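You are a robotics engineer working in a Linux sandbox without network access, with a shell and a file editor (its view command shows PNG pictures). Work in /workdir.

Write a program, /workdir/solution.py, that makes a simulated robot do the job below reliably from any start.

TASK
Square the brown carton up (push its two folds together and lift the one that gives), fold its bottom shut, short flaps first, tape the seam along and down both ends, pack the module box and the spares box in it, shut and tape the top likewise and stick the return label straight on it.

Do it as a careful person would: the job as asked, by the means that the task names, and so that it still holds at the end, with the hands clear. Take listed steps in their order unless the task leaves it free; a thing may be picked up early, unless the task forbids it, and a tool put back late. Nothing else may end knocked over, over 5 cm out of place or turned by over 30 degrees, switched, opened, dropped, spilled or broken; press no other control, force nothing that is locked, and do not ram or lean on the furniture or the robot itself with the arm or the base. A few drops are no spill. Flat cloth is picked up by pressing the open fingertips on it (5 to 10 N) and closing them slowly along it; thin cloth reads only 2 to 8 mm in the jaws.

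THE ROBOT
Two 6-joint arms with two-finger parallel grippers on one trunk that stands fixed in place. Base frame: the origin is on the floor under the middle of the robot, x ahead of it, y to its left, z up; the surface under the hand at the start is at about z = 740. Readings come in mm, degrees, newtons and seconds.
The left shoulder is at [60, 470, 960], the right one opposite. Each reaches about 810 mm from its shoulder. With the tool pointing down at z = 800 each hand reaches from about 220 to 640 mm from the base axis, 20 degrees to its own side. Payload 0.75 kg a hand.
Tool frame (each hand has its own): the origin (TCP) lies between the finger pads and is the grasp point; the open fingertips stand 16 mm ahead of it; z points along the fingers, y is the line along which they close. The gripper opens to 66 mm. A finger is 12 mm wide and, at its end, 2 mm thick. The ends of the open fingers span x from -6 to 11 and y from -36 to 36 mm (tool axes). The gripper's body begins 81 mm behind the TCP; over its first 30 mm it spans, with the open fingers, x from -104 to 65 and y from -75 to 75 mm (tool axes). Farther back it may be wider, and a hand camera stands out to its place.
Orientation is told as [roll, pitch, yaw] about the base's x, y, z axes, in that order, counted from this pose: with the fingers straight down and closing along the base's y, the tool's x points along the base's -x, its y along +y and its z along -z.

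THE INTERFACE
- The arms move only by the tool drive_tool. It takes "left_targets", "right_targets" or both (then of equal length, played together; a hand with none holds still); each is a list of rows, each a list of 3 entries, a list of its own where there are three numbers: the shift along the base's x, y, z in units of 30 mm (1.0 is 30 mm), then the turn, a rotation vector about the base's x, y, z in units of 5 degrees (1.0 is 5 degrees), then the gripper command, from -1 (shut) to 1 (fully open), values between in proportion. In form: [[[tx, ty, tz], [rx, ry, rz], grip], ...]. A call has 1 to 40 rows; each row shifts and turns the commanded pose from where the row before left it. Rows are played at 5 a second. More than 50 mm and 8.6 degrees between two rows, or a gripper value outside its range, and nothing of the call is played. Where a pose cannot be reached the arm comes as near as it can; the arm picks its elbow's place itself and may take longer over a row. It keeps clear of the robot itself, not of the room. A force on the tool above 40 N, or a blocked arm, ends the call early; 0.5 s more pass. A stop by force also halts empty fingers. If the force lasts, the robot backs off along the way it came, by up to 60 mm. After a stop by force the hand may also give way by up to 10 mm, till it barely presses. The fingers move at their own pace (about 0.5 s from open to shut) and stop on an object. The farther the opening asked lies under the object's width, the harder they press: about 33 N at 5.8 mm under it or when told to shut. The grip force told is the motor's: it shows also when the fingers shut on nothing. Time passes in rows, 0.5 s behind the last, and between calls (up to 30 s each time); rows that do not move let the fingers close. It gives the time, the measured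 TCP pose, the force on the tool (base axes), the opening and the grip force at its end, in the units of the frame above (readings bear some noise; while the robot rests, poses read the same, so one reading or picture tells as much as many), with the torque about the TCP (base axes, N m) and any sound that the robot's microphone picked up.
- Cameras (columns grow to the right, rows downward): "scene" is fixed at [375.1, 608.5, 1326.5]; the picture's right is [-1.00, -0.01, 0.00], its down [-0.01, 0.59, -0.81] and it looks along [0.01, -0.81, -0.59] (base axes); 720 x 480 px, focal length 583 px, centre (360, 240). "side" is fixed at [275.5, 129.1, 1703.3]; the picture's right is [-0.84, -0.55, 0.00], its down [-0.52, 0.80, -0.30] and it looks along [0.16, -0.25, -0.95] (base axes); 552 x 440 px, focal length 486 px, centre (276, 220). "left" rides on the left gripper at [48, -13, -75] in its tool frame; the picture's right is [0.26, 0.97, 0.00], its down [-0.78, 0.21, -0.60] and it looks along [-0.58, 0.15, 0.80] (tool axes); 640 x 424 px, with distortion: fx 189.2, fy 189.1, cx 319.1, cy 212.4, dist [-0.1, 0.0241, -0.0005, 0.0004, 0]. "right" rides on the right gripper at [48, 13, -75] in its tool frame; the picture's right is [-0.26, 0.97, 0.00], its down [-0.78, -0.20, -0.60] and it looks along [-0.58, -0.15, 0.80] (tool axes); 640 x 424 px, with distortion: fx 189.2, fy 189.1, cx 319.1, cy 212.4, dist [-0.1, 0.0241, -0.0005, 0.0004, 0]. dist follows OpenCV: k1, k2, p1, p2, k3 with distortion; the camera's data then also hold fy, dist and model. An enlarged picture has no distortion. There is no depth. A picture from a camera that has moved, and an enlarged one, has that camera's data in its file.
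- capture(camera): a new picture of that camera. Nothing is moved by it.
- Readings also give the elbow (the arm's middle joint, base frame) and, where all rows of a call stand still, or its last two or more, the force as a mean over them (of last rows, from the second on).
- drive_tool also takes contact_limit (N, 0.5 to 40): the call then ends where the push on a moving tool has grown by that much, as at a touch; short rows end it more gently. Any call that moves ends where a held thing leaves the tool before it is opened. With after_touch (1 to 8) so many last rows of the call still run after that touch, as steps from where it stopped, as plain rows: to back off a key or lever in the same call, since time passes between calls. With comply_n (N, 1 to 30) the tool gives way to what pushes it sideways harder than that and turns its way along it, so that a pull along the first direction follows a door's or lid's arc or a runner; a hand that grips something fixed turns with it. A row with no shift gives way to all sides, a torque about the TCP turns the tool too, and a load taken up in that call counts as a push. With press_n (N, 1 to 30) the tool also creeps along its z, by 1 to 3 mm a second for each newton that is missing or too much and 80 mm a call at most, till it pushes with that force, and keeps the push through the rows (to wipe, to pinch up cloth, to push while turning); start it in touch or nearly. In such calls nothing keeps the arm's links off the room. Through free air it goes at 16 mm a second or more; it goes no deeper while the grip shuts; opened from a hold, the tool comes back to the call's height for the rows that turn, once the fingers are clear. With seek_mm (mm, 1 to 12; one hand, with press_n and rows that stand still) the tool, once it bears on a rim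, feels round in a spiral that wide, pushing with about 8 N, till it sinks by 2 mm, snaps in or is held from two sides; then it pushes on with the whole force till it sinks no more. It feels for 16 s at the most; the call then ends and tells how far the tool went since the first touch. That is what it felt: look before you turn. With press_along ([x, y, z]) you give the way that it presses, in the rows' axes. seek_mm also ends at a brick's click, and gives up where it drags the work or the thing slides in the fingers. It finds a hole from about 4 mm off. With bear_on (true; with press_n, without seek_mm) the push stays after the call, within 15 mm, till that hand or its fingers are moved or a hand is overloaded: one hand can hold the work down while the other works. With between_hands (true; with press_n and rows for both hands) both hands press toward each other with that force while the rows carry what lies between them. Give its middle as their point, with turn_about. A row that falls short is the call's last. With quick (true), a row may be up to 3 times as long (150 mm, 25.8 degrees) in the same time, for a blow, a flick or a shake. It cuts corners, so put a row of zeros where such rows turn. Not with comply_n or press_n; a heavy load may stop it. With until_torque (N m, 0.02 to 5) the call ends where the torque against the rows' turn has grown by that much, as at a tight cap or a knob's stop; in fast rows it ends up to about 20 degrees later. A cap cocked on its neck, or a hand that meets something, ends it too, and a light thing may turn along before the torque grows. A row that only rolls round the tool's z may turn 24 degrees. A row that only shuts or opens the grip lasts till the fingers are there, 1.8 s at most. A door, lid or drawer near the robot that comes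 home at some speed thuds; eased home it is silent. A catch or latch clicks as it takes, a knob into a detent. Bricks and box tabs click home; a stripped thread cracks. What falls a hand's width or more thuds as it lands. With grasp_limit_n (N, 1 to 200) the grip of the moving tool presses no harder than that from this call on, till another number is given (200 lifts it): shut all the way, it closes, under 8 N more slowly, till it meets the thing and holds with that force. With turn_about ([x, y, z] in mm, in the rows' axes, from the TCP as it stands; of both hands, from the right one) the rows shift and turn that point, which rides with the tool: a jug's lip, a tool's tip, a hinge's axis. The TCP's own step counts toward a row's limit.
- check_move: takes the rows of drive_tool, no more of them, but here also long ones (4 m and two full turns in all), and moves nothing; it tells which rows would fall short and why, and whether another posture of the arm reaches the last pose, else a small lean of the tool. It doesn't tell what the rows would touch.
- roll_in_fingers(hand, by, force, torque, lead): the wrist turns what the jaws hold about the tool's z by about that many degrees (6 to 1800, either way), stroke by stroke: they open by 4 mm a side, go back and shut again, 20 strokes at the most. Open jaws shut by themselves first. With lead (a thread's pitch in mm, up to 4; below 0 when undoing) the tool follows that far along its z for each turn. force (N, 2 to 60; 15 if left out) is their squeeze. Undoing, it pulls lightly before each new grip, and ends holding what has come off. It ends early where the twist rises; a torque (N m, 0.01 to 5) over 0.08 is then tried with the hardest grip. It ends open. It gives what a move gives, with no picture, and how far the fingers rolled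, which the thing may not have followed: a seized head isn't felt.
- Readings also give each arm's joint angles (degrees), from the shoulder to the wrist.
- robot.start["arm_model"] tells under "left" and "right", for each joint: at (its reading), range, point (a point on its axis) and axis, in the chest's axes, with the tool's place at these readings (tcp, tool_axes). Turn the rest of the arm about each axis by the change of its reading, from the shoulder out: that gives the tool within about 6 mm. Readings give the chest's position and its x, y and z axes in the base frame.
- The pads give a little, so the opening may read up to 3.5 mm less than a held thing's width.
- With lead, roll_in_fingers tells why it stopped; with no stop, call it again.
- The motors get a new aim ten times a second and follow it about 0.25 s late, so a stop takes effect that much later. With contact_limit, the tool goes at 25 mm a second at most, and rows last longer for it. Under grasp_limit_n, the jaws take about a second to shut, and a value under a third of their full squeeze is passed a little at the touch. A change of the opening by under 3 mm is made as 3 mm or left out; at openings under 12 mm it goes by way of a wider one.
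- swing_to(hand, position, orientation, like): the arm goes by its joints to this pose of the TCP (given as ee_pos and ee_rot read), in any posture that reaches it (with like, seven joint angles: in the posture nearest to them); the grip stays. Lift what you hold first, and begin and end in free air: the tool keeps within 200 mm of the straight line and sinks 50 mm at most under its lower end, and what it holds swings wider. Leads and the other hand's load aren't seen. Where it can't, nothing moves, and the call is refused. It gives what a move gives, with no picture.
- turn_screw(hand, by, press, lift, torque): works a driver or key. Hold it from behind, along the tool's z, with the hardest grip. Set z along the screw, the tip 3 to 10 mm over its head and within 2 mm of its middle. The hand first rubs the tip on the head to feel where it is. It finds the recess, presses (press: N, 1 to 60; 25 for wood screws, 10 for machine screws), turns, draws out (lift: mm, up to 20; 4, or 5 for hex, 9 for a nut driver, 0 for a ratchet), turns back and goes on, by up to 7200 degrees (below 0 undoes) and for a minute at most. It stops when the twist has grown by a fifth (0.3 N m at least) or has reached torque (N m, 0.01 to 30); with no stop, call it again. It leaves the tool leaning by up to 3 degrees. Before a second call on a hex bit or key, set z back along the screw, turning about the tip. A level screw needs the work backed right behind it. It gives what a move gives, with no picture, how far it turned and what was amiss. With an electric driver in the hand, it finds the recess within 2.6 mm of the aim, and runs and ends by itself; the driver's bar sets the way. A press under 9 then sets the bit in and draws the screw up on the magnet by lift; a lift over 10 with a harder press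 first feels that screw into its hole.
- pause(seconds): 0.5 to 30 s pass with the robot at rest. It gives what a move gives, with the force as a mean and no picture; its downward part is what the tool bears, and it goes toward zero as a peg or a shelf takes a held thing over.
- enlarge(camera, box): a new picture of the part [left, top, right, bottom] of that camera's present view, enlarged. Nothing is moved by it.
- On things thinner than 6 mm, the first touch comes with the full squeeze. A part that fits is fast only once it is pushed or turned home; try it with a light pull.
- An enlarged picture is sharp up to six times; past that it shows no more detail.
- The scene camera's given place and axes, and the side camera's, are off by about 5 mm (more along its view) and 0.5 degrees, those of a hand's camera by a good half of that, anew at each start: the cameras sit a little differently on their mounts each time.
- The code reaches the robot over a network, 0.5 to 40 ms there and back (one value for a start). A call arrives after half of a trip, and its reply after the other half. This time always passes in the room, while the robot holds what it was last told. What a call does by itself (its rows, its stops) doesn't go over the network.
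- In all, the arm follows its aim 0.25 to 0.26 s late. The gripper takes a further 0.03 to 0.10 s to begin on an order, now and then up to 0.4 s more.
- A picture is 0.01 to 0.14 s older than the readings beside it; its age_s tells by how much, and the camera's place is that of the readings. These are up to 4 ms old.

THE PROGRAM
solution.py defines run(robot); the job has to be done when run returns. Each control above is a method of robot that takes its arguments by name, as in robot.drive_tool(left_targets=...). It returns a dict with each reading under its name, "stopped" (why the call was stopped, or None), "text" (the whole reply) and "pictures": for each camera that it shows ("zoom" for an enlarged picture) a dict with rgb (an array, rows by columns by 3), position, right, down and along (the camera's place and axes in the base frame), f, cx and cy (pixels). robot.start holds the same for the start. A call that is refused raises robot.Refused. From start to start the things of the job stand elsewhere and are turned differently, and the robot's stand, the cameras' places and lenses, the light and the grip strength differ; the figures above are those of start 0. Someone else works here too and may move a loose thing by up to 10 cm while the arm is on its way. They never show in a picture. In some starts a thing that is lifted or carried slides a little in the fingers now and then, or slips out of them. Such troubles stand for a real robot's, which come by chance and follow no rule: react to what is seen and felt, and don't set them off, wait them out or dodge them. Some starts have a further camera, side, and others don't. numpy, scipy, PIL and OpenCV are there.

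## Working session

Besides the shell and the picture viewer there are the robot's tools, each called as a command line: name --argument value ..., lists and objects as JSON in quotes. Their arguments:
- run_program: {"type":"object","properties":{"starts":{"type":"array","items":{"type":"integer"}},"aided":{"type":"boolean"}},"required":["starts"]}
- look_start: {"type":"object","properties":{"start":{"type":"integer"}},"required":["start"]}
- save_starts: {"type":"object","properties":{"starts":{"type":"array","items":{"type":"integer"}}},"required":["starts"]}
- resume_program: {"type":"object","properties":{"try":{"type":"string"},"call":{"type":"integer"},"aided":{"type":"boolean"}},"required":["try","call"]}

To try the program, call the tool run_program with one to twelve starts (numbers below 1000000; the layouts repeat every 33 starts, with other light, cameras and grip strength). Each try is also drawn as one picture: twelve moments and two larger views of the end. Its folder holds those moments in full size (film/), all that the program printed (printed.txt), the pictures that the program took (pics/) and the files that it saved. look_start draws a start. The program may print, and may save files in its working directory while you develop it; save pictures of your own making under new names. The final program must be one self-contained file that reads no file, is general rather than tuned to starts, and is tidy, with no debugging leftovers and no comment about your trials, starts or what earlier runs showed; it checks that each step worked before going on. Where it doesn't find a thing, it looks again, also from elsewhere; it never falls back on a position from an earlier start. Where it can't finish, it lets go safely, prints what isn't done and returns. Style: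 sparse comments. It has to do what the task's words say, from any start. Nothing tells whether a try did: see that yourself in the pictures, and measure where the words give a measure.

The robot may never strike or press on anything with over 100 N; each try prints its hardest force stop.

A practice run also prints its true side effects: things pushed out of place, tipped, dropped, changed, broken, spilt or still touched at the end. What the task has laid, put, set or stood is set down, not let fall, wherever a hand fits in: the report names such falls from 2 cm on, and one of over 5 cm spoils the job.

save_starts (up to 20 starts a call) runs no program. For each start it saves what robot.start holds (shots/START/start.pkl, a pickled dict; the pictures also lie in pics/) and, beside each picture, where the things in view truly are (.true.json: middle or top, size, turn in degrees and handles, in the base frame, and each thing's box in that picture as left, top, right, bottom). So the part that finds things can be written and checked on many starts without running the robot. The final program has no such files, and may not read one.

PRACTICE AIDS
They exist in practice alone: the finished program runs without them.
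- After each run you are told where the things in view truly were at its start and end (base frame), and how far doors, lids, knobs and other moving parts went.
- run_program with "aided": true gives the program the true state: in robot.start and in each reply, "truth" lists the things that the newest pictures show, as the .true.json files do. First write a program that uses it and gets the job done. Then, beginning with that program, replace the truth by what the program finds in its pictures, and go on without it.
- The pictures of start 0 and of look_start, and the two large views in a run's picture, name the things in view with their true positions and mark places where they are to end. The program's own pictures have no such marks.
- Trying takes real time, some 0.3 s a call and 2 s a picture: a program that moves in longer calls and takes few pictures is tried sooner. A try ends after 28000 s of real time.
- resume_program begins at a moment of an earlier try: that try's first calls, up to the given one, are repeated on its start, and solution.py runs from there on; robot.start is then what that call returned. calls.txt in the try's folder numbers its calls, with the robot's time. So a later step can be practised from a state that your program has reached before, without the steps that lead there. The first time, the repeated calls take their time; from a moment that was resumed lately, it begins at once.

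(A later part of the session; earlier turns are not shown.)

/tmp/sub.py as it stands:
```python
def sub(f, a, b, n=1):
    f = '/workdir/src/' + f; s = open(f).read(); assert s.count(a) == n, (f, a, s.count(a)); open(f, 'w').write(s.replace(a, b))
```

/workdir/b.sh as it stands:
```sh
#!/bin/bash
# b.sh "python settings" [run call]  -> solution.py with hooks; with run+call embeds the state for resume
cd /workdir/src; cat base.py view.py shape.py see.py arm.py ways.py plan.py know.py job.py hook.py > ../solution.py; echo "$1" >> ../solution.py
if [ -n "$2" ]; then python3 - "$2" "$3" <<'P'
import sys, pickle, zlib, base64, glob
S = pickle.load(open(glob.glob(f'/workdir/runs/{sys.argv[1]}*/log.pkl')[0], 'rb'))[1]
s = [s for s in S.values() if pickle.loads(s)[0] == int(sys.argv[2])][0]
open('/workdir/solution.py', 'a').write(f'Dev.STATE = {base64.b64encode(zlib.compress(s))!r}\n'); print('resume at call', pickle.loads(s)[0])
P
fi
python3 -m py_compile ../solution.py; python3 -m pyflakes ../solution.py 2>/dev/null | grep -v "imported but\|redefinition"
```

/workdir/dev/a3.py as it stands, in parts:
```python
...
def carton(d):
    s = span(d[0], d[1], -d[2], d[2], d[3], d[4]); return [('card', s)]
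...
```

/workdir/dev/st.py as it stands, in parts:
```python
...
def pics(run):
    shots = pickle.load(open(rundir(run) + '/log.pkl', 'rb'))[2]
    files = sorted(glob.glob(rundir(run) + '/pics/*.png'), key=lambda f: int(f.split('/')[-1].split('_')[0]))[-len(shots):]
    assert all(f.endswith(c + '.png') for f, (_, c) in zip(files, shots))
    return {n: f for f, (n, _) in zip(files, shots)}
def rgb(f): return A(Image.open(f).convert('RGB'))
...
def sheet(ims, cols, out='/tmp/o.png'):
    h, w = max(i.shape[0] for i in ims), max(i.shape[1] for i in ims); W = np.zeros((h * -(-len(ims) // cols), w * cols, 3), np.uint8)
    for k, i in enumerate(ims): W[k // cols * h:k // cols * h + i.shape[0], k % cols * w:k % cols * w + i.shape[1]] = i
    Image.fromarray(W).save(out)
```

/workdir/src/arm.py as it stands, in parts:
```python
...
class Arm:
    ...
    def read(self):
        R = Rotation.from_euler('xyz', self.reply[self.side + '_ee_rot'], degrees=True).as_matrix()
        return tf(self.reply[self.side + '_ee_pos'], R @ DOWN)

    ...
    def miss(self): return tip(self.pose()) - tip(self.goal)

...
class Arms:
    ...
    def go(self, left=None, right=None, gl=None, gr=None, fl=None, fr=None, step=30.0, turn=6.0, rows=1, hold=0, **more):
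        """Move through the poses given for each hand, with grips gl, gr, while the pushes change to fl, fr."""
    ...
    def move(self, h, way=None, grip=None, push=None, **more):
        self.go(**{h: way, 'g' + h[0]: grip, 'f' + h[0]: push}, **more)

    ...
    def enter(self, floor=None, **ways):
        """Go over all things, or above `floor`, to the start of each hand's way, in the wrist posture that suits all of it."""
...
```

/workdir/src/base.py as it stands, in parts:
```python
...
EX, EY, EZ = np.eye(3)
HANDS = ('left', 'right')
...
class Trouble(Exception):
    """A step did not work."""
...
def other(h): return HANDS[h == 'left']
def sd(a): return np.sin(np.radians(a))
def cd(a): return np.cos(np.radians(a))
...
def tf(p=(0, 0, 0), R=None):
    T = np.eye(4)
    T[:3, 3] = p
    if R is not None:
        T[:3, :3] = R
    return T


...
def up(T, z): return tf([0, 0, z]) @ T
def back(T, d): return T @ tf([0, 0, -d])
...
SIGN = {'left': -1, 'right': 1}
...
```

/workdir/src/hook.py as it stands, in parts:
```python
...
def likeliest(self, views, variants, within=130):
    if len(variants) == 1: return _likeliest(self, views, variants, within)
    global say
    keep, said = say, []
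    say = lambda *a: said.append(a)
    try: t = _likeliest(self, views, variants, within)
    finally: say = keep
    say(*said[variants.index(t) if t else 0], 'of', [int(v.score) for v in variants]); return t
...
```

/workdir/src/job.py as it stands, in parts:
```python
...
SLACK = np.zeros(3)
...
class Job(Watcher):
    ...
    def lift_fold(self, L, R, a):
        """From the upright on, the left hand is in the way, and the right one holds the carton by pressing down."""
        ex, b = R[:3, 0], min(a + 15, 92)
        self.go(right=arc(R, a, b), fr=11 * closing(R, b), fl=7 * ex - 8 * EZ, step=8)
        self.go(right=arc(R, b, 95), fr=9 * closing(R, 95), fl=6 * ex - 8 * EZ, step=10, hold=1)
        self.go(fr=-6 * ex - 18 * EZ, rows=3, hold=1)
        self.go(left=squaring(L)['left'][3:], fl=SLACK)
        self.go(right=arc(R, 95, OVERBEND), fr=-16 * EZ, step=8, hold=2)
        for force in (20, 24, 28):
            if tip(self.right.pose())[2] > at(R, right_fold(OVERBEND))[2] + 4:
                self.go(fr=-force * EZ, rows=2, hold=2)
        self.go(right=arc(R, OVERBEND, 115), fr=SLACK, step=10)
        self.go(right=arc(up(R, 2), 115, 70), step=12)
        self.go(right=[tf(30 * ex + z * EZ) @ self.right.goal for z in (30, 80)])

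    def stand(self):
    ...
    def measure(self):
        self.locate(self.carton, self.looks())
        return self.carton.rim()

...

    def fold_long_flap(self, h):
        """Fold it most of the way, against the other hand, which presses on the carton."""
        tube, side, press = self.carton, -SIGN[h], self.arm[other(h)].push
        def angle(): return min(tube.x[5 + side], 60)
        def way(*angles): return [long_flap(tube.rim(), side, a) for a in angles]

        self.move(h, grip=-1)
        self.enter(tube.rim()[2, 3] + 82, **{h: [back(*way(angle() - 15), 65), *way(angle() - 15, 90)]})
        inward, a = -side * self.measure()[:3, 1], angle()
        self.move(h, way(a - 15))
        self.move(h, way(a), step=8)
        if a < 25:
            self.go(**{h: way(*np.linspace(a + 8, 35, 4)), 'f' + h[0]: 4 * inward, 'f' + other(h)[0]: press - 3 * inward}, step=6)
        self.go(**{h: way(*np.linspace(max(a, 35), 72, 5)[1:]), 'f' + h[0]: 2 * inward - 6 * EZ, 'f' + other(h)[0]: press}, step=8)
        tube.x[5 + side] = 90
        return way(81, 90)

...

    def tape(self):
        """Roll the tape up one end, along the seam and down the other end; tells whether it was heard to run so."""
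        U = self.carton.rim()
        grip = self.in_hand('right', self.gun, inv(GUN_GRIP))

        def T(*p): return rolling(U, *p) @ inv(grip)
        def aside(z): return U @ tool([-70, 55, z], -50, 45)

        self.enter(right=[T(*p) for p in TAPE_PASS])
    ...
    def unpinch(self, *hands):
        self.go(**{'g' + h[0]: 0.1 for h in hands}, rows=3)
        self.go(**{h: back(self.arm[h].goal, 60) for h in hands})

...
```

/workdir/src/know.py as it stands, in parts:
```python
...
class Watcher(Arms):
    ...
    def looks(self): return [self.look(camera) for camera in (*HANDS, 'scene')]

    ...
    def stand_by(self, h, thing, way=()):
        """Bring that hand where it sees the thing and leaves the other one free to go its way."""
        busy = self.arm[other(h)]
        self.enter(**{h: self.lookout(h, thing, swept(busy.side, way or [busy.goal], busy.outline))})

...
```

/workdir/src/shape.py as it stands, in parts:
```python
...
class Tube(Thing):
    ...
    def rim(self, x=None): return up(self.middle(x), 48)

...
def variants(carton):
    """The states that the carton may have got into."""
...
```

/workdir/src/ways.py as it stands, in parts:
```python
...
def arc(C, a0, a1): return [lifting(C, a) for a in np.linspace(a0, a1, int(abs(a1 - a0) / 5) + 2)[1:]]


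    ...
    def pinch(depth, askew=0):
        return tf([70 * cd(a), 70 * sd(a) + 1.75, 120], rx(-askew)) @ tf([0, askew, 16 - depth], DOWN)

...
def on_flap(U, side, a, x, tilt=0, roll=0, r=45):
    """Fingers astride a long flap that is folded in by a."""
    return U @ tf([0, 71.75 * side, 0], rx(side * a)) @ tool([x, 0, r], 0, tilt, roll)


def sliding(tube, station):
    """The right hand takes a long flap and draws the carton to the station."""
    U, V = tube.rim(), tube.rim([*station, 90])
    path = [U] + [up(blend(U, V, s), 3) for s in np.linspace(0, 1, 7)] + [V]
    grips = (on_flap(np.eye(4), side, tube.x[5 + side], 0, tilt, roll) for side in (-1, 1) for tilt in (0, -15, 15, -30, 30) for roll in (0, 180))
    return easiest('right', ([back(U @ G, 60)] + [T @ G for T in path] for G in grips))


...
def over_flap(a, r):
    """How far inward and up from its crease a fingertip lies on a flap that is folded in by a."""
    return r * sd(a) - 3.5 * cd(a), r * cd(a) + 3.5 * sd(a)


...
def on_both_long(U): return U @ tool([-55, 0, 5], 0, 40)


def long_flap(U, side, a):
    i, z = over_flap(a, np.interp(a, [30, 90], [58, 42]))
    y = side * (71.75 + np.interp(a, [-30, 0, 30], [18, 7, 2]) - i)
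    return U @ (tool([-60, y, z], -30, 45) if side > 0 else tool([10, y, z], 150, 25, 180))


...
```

```bash
cd /workdir; W=150 ./L 099_start2 176 204 | cut -c1-140;  echo; W=130 ./L 099_start0 100 128
```

```text
[176] fold_l:1581 l [404 -76 967] e[-2 0 1] F[-8 11 -1]
[177]  true [399 -173 859] yaw-44 rise0 a88 rb108 lb99
[178] fold_l:1583 l [389 -97 963] e[8 5 7] 1d F[-5 15 2] | r [394 -186 885] e[-1 -3 -3] F[2 -2 5] o
[179]  true [398 -173 859] yaw-44 rise0 a88 rb108 bb18 lb98
[180] fold_l:1584 l [369 -106 915] e[-3 5 -11] 2d F[3 0 5] | r [392 -188 884] e[-3 -6 -4] 1d F[-6 -6 2] o
[181]  true [376 -189 859] yaw-28 rise0 a87 rb112 bb9 lb88
[182] fold_l:1594 r [396 -183 997] e[1 -1 -1] F[3 2 -6] o
[183]  true [374 -195 859] yaw-24 rise0 a88 rb78 bb4 lb56
[184] fold_l:1595 l [361 -98 877] e[-12 12 -34] 5d F[1 -2 4]
[185]  true [374 -196 859] yaw-24 rise0 a88 rb78 bb4 lb56
[186] fold_l:1577 r [396 -182 1000] e[1 0 2] 1d F[8 7 -1]
[187]  true [374 -196 859] yaw-24 rise0 a88 rb78 bb4 lb56
[188] fold_l:1578 r [334 -282 1022] e[0 -1 0] F[8 3 2]
[189]  true [374 -196 859] yaw-24 rise0 a88 rb78 bb4 lb56
[192] SEE carton inverted [368 -197 -25 88 0 106 93 102] m0.81 s139 err [-6 -2 -1 0 0 28 89 46] z859 up-1.000
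[193] fold_l:1580 r [333 -296 962] e[-1 -1 -1] 1d F[1 0 5]
[194]  true [374 -196 859] yaw-24 rise0 a88 rb78 bb4 lb56
[195] fold_l:1581 r [343 -276 965] e[0 0 -1] 1d F[-7 -4 -2]
[196]  true [374 -196 859] yaw-24 rise0 a88 rb78 bb4 lb56
[197] fold_l:1583 l [371 -91 873] e[-2 19 -39] 5d F[2 6 4] | r [368 -248 962] e[9 -7 6] 2d F[-6 -12 8]
[198]  true [389 -174 859] yaw-21 rise0 a90 fb6 rb66 bb4 bt6 lb56
[199] fold_l:1584 l [381 -83 871] e[8 27 -41] 6d F[-2 11 4] | r [373 -240 924] e[8 -12 -2] 2d F[1 -9 11]
[200]  true [399 -162 860] yaw-14 rise0 a90 fb6 rb66 bb4 lb56
[201] fold_l:1595 r [369 -245 904] e[5 -15 -8] 2d F[-1 -8 12]
[202]  true [399 -161 859] yaw-13 rise0 a90 fb6 rb66 bb4 lb56
[203] fold_l:1597 l [397 -89 906] e[24 21 -13] 3d F[2 6 -10]
[204]  true [399 -162 859] yaw-13 rise0 a90 fb6 rb66 bb4 lb56
[204] TROUBLE the left arm does not reach that far seal:1649 fold_long_flaps:1598 go:792 vet:728 angles:713

[100] touch_:1486 r [316 -419 740] e[2 -1 0] F[-3 0 6]
[101] touch_:1486 r [316 -419 740] e[2 -2 1] F[-4 0 11]
[102] touch_:1487 r [318 -410 746] e[2 -1 0] 1d F[5 -3 -8]
[103] touch_:1488 r [316 -409 745] e[0 0 -1] 1d F[1 -1 3]
[104] touch_:1489 r [316 -398 745] e[-2 0 -1] 1d F[2 -2 1]
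[105] push_f:1497 l [390 -59 741] e[1 3 1] 1d F[2 6 3] | r [313 -392 746] e[-5 6 0] 2d F[-3 -6 0]
[106] push_f:1499 r [319 -386 800] e[-1 1 1] 1d F[2 -10 -4]
[107] push_f:1503 l [393 -58 741] e[4 5 0] 1d F[4 9 3] | r [319 -383 802] e[-1 4 3] 1d F[3 -12 0]
[108] push_f:1503 l [391 -59 741] e[2 4 0] 1d F[5 10 3] | r [318 -379 803] e[-2 8 5] 2d F[2 -12 -2]
[109] lift_f:1509 l [390 -60 741] e[1 2 1] 1d F[5 2 2] | r [322 -363 831] e[-3 5 1] 1d F[2 -7 -4]
[110]  true [351 -211 788] yaw-103 rise0 a39
[111] lift_f:1510 l [390 -60 741] e[1 3 0] 1d F[6 2 1] | r [348 -247 884] e[-1 2 1] 1d F[-11 -11 12]
[112]  true [363 -154 815] yaw-103 rise-1 a96
[113] lift_f:1511 r [349 -247 883] e[-1 2 0] F[-7 -7 27]
[114]  true [364 -154 815] yaw-103 rise-1 a96
[115] lift_f:1512 l [413 37 931] e[2 0 1] 1d F[1 -3 -5]
[116]  true [364 -153 813] yaw-103 rise0 a96
[117] lift_f:1513 r [371 -170 844] e[3 -6 1] F[-10 -11 27]
[118]  true [368 -118 793] yaw-103 rise0 a135
[119] lift_f:1517 r [360 -204 870] e[1 -2 -1] 1d F[8 5 0]
[120]  true [364 -135 806] yaw-102 rise0 a117
[121] lift_f:1518 r [339 -307 877] e[2 1 0] 1d F[-1 0 7]
[122]  true [353 -184 811] yaw-102 rise0 a73
[123] lift_f:1519 r [333 -337 956] e[2 0 -1] F[0 2 -6]
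[124]  true [353 -186 810] yaw-102 rise0 a72
[125] review:1314 l [310 -62 1011] e[-1 0 -1] F[2 -3 -5] | r [276 -263 1011] e[1 -1 0] F[0 0 -2]
[128] SEE carton lying [362 -164 -102 72 0 0 0 0] m0.91 s189 err [4 -1 0 0 0 0 0 0] z740 a72 up1.00 of [188, 20, 30, 79, 188, 8]
[128] TROUBLE the walls do not stand square square_up:1475
```

```bash
cd /workdir; python3 - <<'E'
exec(open('/workdir/dev/st.py').read())
P=pics('099_start2'); ns=[n for n in P if 180<n<205 and P[n].endswith('scene.png')]; print(ns)
sheet([rgb(P[n])[100:420,180:600] for n in ns[-6:]],3)
E
```

```text
[181, 183, 185, 187, 189, 192, 194, 196, 198, 200, 202, 204]
```

View /tmp/o.png

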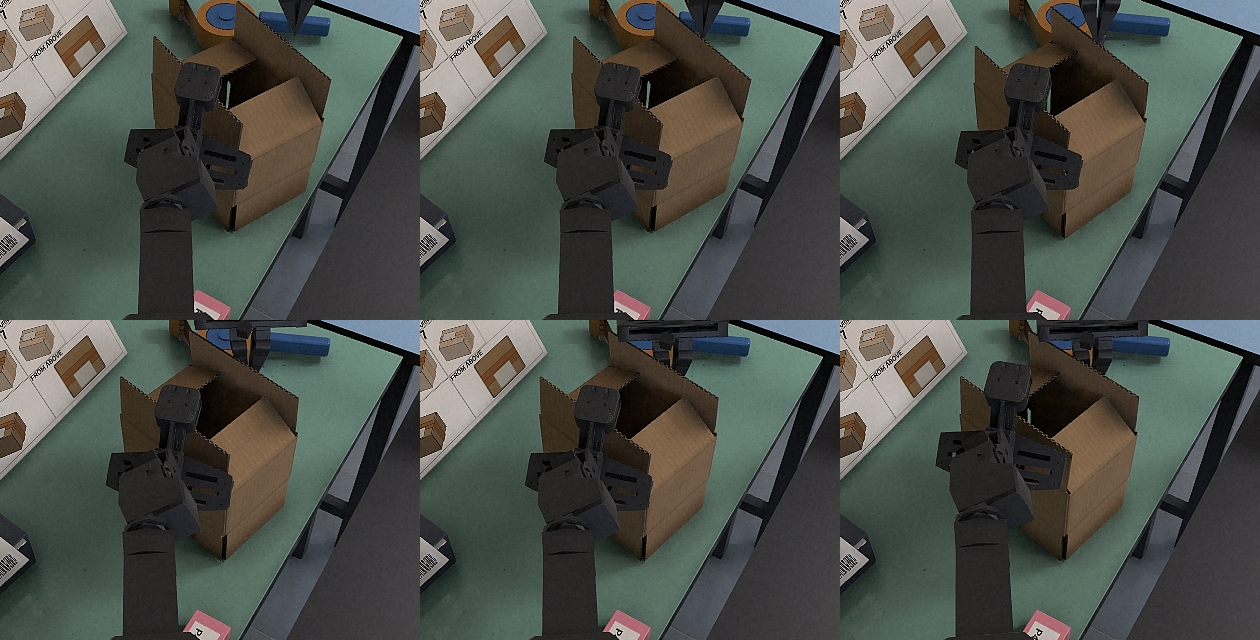

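```bash
cd /workdir/src; PYTHONPATH=/tmp python3 - <<'E'
from sub import sub
s = open('job.py').read()
def between(a, b, new):
    global s
    i, j = s.index(a), s.index(b); s = s[:i] + new + s[j:]
between('    def fold_long_flap(self, h):', '    def tape(self):', '''    def crease_left_flap(self):
        """A twist bends the fresh crease without pushing the carton away."""
        tube = self.carton
        U, a = tube.rim(), tube.x[6]
        self.enter(U[2, 3] + 20, left=[up(back(on_left_flap(U, a), 60), 10), *(on_left_flap(U, b) for b in (a, 25, 56))])
        self.go(gl=0.1, rows=2)
        self.go(left=on_left_flap(U, a), step=15, hold=1)
        self.pinch('left')
        self.go(left=[on_left_flap(U, b) for b in np.linspace(a, 56, 12)], fl=-7 * EZ, hold=1)
        self.go(left=[on_left_flap(U, b) for b in (45, 35, 26)], fl=SLACK)
        self.unpinch('left')
        tube.x[6] = 26

    def fold_long_flap(self, h, holding):
        """The other hand steadies the carton; if it is holding the short flaps, it leaves when they are covered."""
        tube, side, helper = self.carton, -SIGN[h], other(h)
        def on(a): return long_flap(tube.rim(), side, a)

        a, press = min(tube.x[5 + side], 60), self.arm[helper].push
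        self.move(h, grip=-1)
        self.enter(tube.rim()[2, 3] + 20, **{h: [back(on(a - 15), 65), on(a - 15), on(90)]})
        inward, a = -side * self.measure()[:3, 1], min(tube.x[5 + side], 60)
        self.move(h, on(a - 15))
        self.move(h, on(a), step=8)
        for b in (b for b in (-10, 15, 35, 52, 72) if b > a + 5):
            force = min(1 + (b - a) / 4, 5 + b / 10)
            self.go(**{h: on(b), 'f' + h[0]: force * (cd(b) * inward - sd(b) * EZ),
                       'f' + helper[0]: press - 0.7 * force * cd(b) * inward if press.any() else None}, step=6)
        if holding:
            self.move(helper, up(self.arm[helper].goal, 110), push=SLACK, step=15)
        self.go(**{h: on(90), 'f' + h[0]: -18 * EZ, 'f' + helper[0]: None if holding else press}, step=5, hold=1)
        if abs(self.arm[h].miss()[2]) > 9:
            raise Trouble('a long flap has not gone down')
        tube.x[5 + side] = 90

    def fold_long_flaps(self):
        """The left hand stays on both of them."""
        tube, holding = self.carton, self.right.push.any()
        if holding and tube.x[6] < 20:
            self.crease_left_flap()
        for h in HANDS if holding or tube.x[6] > tube.x[4] - 10 else HANDS[::-1]:
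            self.fold_long_flap(h, holding and h == 'left')
        U = tube.rim()
        self.go(left=up(self.left.goal, 7), fl=SLACK, step=4)
        self.go(left=up(on_both_long(U), 7), gl=1, step=8, hold=1)
        self.go(left=on_both_long(U), fl=-14 * EZ, step=3, hold=1)
        self.go(right=up(self.right.goal, 100), fr=SLACK)
        tube.x[3:] = 90
        self.stand_by('right', tube)
        self.carton = self.likeliest(self.looks(), [tube, *variants(tube)]) or tube
        if min(self.carton.x[[4, 6]]) < 75 or self.left.miss()[2] > 10:
            raise Trouble('a long flap stands open')

''')
s = s.replace('''        self.go(right=arc(up(R, 2), 115, 70), step=12)
        self.go(right=[tf(30 * ex + z * EZ) @ self.right.goal for z in (30, 80)])
''', '''        self.go(right=arc(up(R, 2), 115, 88), step=10)
        self.go(right=up(self.right.goal, 12), step=4)
        self.go(right=tf(50 * ex + 60 * EZ) @ self.right.goal)
''')
open('job.py', 'w').write(s)
sub('ways.py', 'def sliding(', 'def on_left_flap(U, a): return on_flap(U, 1, a, -78, 45)\n\n\ndef sliding(')
sub('ways.py', "over_flap(a, np.interp(a, [30, 90], [58, 42]))\n    y = side", "over_flap(a, np.interp(a, [20, 90], [57, 45]))\n    y = side")
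E
cd ..; python3 dev/dry2.py 097_start0 097_start1 5 11 2>&1 | grep -v "  hop"; grep "MARK fold" runs/099_start[0-3]/log.txt; ./b.sh "Dev.tries = 1; Dev.watch=('crease_left_flap','fold_long_flap','fold_long_flaps'); Dev.last=3" 099_start2 $(grep -m1 "MARK fold" runs/099_start2/log.txt | tr -dc 0-9)
```

```text
097_start0
  ok 366
097_start1
  ok 364
5
  ok 384
11
  ok 347
runs/099_start0/log.txt:[209] MARK fold_short_flaps
runs/099_start0/log.txt:[291] MARK fold_short_flaps
runs/099_start1/log.txt:[147] MARK fold_short_flaps
runs/099_start1/log.txt:[225] MARK fold_short_flaps
runs/099_start2/log.txt:[146] MARK fold_short_flaps
runs/099_start2/log.txt:[228] MARK fold_short_flaps
runs/099_start3/log.txt:[149] MARK fold_short_flaps
runs/099_start3/log.txt:[259] MARK fold_short_flaps
resume at call 146
```

resume_program --try "099_start2" --call 146 --aided true

```text
start 2: the program ran to its end; ended at 476 s after 139 calls; force stops 0; side effects: none; picture: runs/100_start2/film.png
truly, at the start (base frame, mm): brown carton middle [378.0, -168.0, 742.0], turned -40.0 degrees; module box middle [423.0, 44.0, 755.0], turned 16.0 degrees; brown carton inside top [351.0, -201.0, 813.0], turned -40.0 degrees; spares box middle [375.0, 216.0, 756.0], turned -129.0 degrees; return label middle [575.0, 125.0, 815.0], turned -97.0 degrees; brown carton left wall middle [355.0, -149.0, 748.0], turned to 2.0 degrees (shut 90.0, open 0.0); brown carton left bottom flap middle [303.0, -211.0, 748.0], turned to 0.0 degrees (shut 90.0, open 0.0); brown carton front bottom flap middle [324.0, -233.0, 742.0], turned to 0.0 degrees (shut 90.0, open 0.0); brown carton left top flap middle [406.0, -88.0, 748.0], turned to 0.0 degrees (shut 90.0, open 0.0); brown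 carton front top flap middle [431.0, -104.0, 742.0], turned to 0.0 degrees (shut 90.0, open 0.0); brown carton back wall middle [485.0, -258.0, 751.0], turned to 178.0 degrees (shut 90.0, open 0.0); label feeder middle [608.0, 121.0, 777.0], turned -97.0 degrees; brown carton back bottom flap middle [432.0, -322.0, 751.0], turned to 0.0 degrees (shut 90.0, open 0.0); brown carton back top flap middle [539.0, -193.0, 751.0], turned to 0.0 degrees (shut 90.0, open 0.0); power socket middle [375.0, 360.0, 749.0], turned 3.0 degrees; guide pin middle [440.0, 360.0, 753.0], turned -87.0 degrees
truly, at the end (base frame, mm): brown carton middle [338.0, -215.0, 859.0], turned -45.0 degrees; module box middle [277.0, 106.0, 755.0], turned 90.0 degrees; brown carton inside top [388.0, -163.0, 901.0], turned -45.0 degrees; spares box middle [375.0, 216.0, 756.0], turned -129.0 degrees; return label middle [575.0, 125.0, 815.0], turned -97.0 degrees; brown carton left bottom flap middle [342.0, -120.0, 903.0], turned to 90.0 degrees (shut 90.0, open 0.0); brown carton front bottom flap middle [363.0, -189.0, 907.0], turned to 90.3 degrees (shut 90.0, open 0.0); brown carton back bottom flap middle [417.0, -141.0, 907.0], turned to 90.3 degrees (shut 90.0, open 0.0); brown carton left wall middle [317.0, -94.0, 859.0], turned to 87.7 degrees (shut 90.0, open 0.0); brown carton right bottom flap middle [438.0, -211.0, 903.0], turned to 90.0 degrees (shut 90.0, open 0.0); brown carton back wall middle [442.0, -116.0, 859.0], turned to 92.3 degrees (shut 90.0, open 0.0); brown carton right wall middle [463.0, -237.0, 859.0], turned to 87.7 degrees (shut 90.0, open 0.0); brown carton left top flap middle [317.0, -94.0, 779.0], turned to -0.0 degrees (shut 90.0, open 0.0); brown carton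 front top flap middle [338.0, -215.0, 775.0], turned to -0.0 degrees (shut 90.0, open 0.0); brown carton back top flap middle [442.0, -116.0, 775.0], turned to 1.4 degrees (shut 90.0, open 0.0); blue tape gun middle [498.0, -482.0, 769.0], turned 23.0 degrees
truly, parts that move: brown carton left wall turns from 90 (shut) to 0 (open) degrees: 2 at the start, 2 to 135 on the way, 87.7 at the end; brown carton left bottom flap turns from 90 (shut) to 0 (open) degrees: 0 at the start, 0 to 105.3 on the way, 90 at the end; brown carton front bottom flap turns from 90 (shut) to 0 (open) degrees: 0 at the start, -0.6 to 90.4 on the way, 90.3 at the end; brown carton left top flap turns from 90 (shut) to 0 (open) degrees: 0 at the start, 0 to 0 on the way, -0 at the end; brown carton front top flap turns from 90 (shut) to 0 (open) degrees: 0 at the start, -0.3 to 3.7 on the way, -0 at the end; brown carton back wall turns from 90 (shut) to 0 (open) degrees: 178 at the start, 45 to 178 on the way, 92.3 at the end; brown carton back bottom flap turns from 90 (shut) to 0 (open) degrees: 0 at the start, 0 to 90.4 on the way, 90.3 at the end; brown carton back top flap turns from 90 (shut) to 0 (open) degrees: 0 at the start, -2.3 to 1.9 on the way, 1.4 at the end
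```

```bash
cd /workdir; W=130 ./L 100 160 300 | sed 's/fold_l:[0-9]* //' | awk '/true/{printf "  =>"; for(i=3;i<=NF;i++) printf " %s",$i; next}{printf "\n%s",$0}' | head -60
```

```text
[160] fold_s:1569 r [396 -185 886] e[0 -3 -2] 1d F[11 8 2] o
[161] fold_s:1570 l [292 -112 998] e[0 1 -3] 1d F[3 -10 -1] | r [395 -185 885] e[0 -2 -3] F[7 6 4] o
[164] SEE carton inverted [394 -174 -44 88 -1 103 5 100] m0.77 s100 err [-6 -1 0 -1 -1 -5 4 0] z859 up-1.000
[165] crease:1579 l [352 -43 1003] e[-1 0 -2] F[6 -14 0]  => [399 -173 859] yaw-44 rise0 a89 rb108 lb100
[167] crease:1580 l [352 -43 1004] e[-1 0 -2] 1d F[4 -13 -1] w36.1  => [399 -173 859] yaw-44 rise0 a89 rb108 lb100
[169] crease:1581 l [385 -70 955] e[-1 1 2] F[-6 12 0] w36.1  => [399 -173 859] yaw-44 rise0 a89 rb108 lb100
[171] pinch:1712 l [385 -71 955] e[0 0 2] F[-5 8 0] w2.4
[172] crease:1583 l [362 -95 939] e[0 0 6] 3d F[-2 13 11] w3.1  => [399 -173 859] yaw-44 rise0 a89 rb110 bb48 lb99
[174] crease:1584 l [372 -83 951] e[-3 -1 2] F[4 -16 0] w2.2  => [398 -172 859] yaw-45 rise0 a89 rb110 bb26 lb98
[176] unpinc:1717 l [372 -83 951] e[-2 -1 2] F[2 -6 0] w36.3
[177] unpinc:1718 l [329 -69 986] e[-2 -3 -1] 1d F[4 -15 -1] w36.3
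[178] l [330 -67 985] e[-1 -1 -2] F[4 -17 0]  => [399 -172 859] yaw-45 rise0 a89 rb110 bb22 lb98
[180] l [388 -38 1009] e[1 1 -2] F[11 -13 2]  => [399 -172 859] yaw-45 rise0 a89 rb110 bb22 lb98
[184] SEE carton inverted [393 -174 -46 89 0 105 24 101] m0.84 s87 err [-6 -2 -1 0 0 -5 2 3] z859 up-1.000
[185] l [401 -78 968] e[-2 3 3] F[-8 10 -1]  => [398 -172 859] yaw-45 rise0 a89 rb110 bb22 lb98
[187] l [390 -90 964] e[-1 2 3] F[-7 10 0]  => [398 -172 859] yaw-45 rise0 a89 rb110 bb22 lb98
[189] l [381 -99 955] e[-2 1 1] F[0 7 3] | r [393 -187 884] e[-3 -4 -4] 1d F[-3 -3 3] o  => [399 -172 859] yaw-45 rise0 a89 rb110 bb32 lb98
[191] l [373 -106 947] e[-3 1 4] F[3 3 14] | r [394 -186 884] e[-2 -4 -4] 1d F[0 -2 2] o  => [399 -171 859] yaw-44 rise0 a89 rb110 bb47 lb97
[193] l [374 -108 946] e[2 3 19] 1d F[1 9 26] | r [395 -189 883] e[-1 -6 -5] 1d F[-1 -4 1] o  => [399 -172 859] yaw-44 rise0 a88 rb111 bb48 lb95
[195] r [396 -181 995] e[1 1 -3] 1d F[1 1 -5] o  => [393 -168 859] yaw-42 rise0 a88 rb90 bb90 lb90
[197] l [360 -111 914] e[-11 0 2] 1d F[5 -6 29]  => [393 -168 859] yaw-42 rise0 a88 ft3 rb90 bb90 lb90
[199] r [396 -181 998] e[0 1 0] F[-1 0 -5]  => [393 -168 859] yaw-42 rise0 a88 ft3 rb90 bb90 lb90
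[201] r [331 -279 1020] e[-1 0 -1] 1d F[8 3 0]  => [393 -168 859] yaw-42 rise0 a88 rb90 bb90 lb90
[205] SEE carton inverted [387 -170 -43 88 -1 105 94 97] m0.91 s157 err [-6 -2 0 0 0 15 3 7] z859 up-1.000
[206] r [324 -254 962] e[-1 -1 0] 1d F[1 -1 4]  => [393 -168 859] yaw-42 rise0 a88 rb90 bb90 lb90
[208] r [339 -239 963] e[1 -1 -2] F[-8 -3 -3]  => [393 -168 859] yaw-42 rise0 a88 rb90 bb90 lb90
[210] l [361 -110 914] e[-10 1 2] 2d F[2 5 26] | r [352 -225 962] e[2 0 -2] 1d F[-11 -9 0]  => [394 -167 859] yaw-42 rise0 a87 fb12 rb90 bb90 lb90
[212] l [361 -110 914] e[-10 1 2] 1d F[-3 13 24] | r [368 -208 953] e[4 2 -2] 1d F[-10 -8 4]  => [394 -167 859] yaw-42 rise0 a87 fb35 rb90 bb90 lb90
[214] l [361 -110 914] e[-10 1 2] 1d F[1 6 23] | r [375 -200 941] e[4 3 -2] 1d F[-6 -5 6]  => [394 -167 859] yaw-42 rise0 a87 fb51 rb90 bb90 lb90
[216] l [360 -111 914] e[-12 0 2] 2d F[-4 9 21] | r [377 -197 921] e[2 1 -5] 1d F[3 1 10]  => [393 -168 859] yaw-42 rise0 a87 fb76 rb90 bb90 lb90
[218] l [360 -111 914] e[-11 0 2] 2d F[1 -1 27] | r [375 -199 909] e[0 -1 -3] 1d F[7 3 28]  => [393 -168 859] yaw-42 rise0 a88 fb90 rb90 bb90 lb90
[220] l [365 -113 923] e[-6 -2 5] F[0 1 -2]  => [393 -168 859] yaw-42 rise0 a88 fb90 rb90 bb79 lb90
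[222] l [352 -131 929] e[5 2 9] 1d F[-4 16 0] o  => [393 -168 859] yaw-42 rise0 a88 fb90 rb90 bb67 lb90
[224] l [348 -130 913] e[1 3 0] 1d F[4 -10 20] o  => [393 -168 859] yaw-42 rise0 a88 fb90 rb90 bb90 lb90
[226] r [377 -198 1010] e[1 0 -2] 1d F[1 0 -5]  => [392 -169 859] yaw-43 rise0 a88 fb90 ft4 rb90 bb90 lb90
[228] r [295 -255 1045] e[0 0 0] F[6 4 5]  => [392 -169 859] yaw-42 rise0 a88 fb90 ft3 rb90 bb90 lb90
[232] SEE carton inverted [388 -171 -43 88 90 91 90 90] m0.91 s137 err [-4 -2 0 0 -1 1 0 0] z859 up-1.000 of [137, 61, 84, 109, 13
[233] seal:1671 r [294 -255 1046] e[-1 -1 0] F[4 3 1] w49.9
[234] grasp:1366 r [404 -338 897] e[-66 175 86] 66d F[2 -1 4] w49.9
[235] grasp:1366 r [469 -514 810] e[0 -1 -1] F[-5 2 4] w49.9
[238] SEE tape gun [492 -487 22] m0.88 s160 err [-5 -3 0] z769 t0
[239] grasp:1366 r [469 -514 808] e[-1 1 -3] F[-5 4 4] w49.9
[240] grasp:1367 r [467 -515 782] e[-1 0 -1] F[-7 2 3] w49.9
[243] SEE tape gun [492 -487 22] m0.87 s154 err [-5 -3 0] z769 t0
[244] grasp:1370 r [467 -514 753] e[0 1 -1] F[-5 2 6] w49.9
[245] grasp:1373 r [468 -514 754] e[0 1 -1] F[-4 1 5] w21.8
[246] grasp:1379 r [471 -513 812] e[2 2 1] 1d F[9 -3 -12] w21.8
[246] MARK tape
[247] HELD tape gun [0.7 -1.2 3.7] [1.9 -1 0.4] err centre [-3 1 -2] handle [-1 0 -2]
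[248] tape:1636 r [586 -339 1083] e[2 -5 27] 6d F[-13 2 -8] w21.8
[249] tape:1636 r [582 -334 1056] e[-2 0 1] F[1 -1 0] w21.8
[252] HELD tape gun [0 0.9 -1.7] [0.6 0 0.3] err centre [4 1 4] handle [6 0 3]
[253] tape:1639 r [588 -338 998] e[-1 0 2] F[0 1 0] w21.8
[254] tape:1640 r [588 -337 995] e[-1 1 -1] 1d F[-14 2 -5] w21.8
[255] tape:1640 r [589 -337 995] e[0 1 -1] F[4 -1 -7] w21.8
[256] tape:1641 r [578 -328 990] e[2 -2 -6] 1d F[19 -2 -5] w21.8
[257] tape:1643 l [348 -130 914] e[1 3 1] F[-5 10 16] o | r [574 -326 993] e[-2 -1 -3] 1d F[17 -5 -6] w22.0 heard: rip
[258] tape:1644 r [573 -325 1023] e[-3 1 -6] 2d F[9 -3 -11] w22.0 heard: rip
[259] tape:1645 l [348 -129 914] e[1 3 1] 1d F[2 1 17] o | r [567 -317 1060] e[0 0 -6] 1d F[5 -1 -9] w22.0 heard: rip
```

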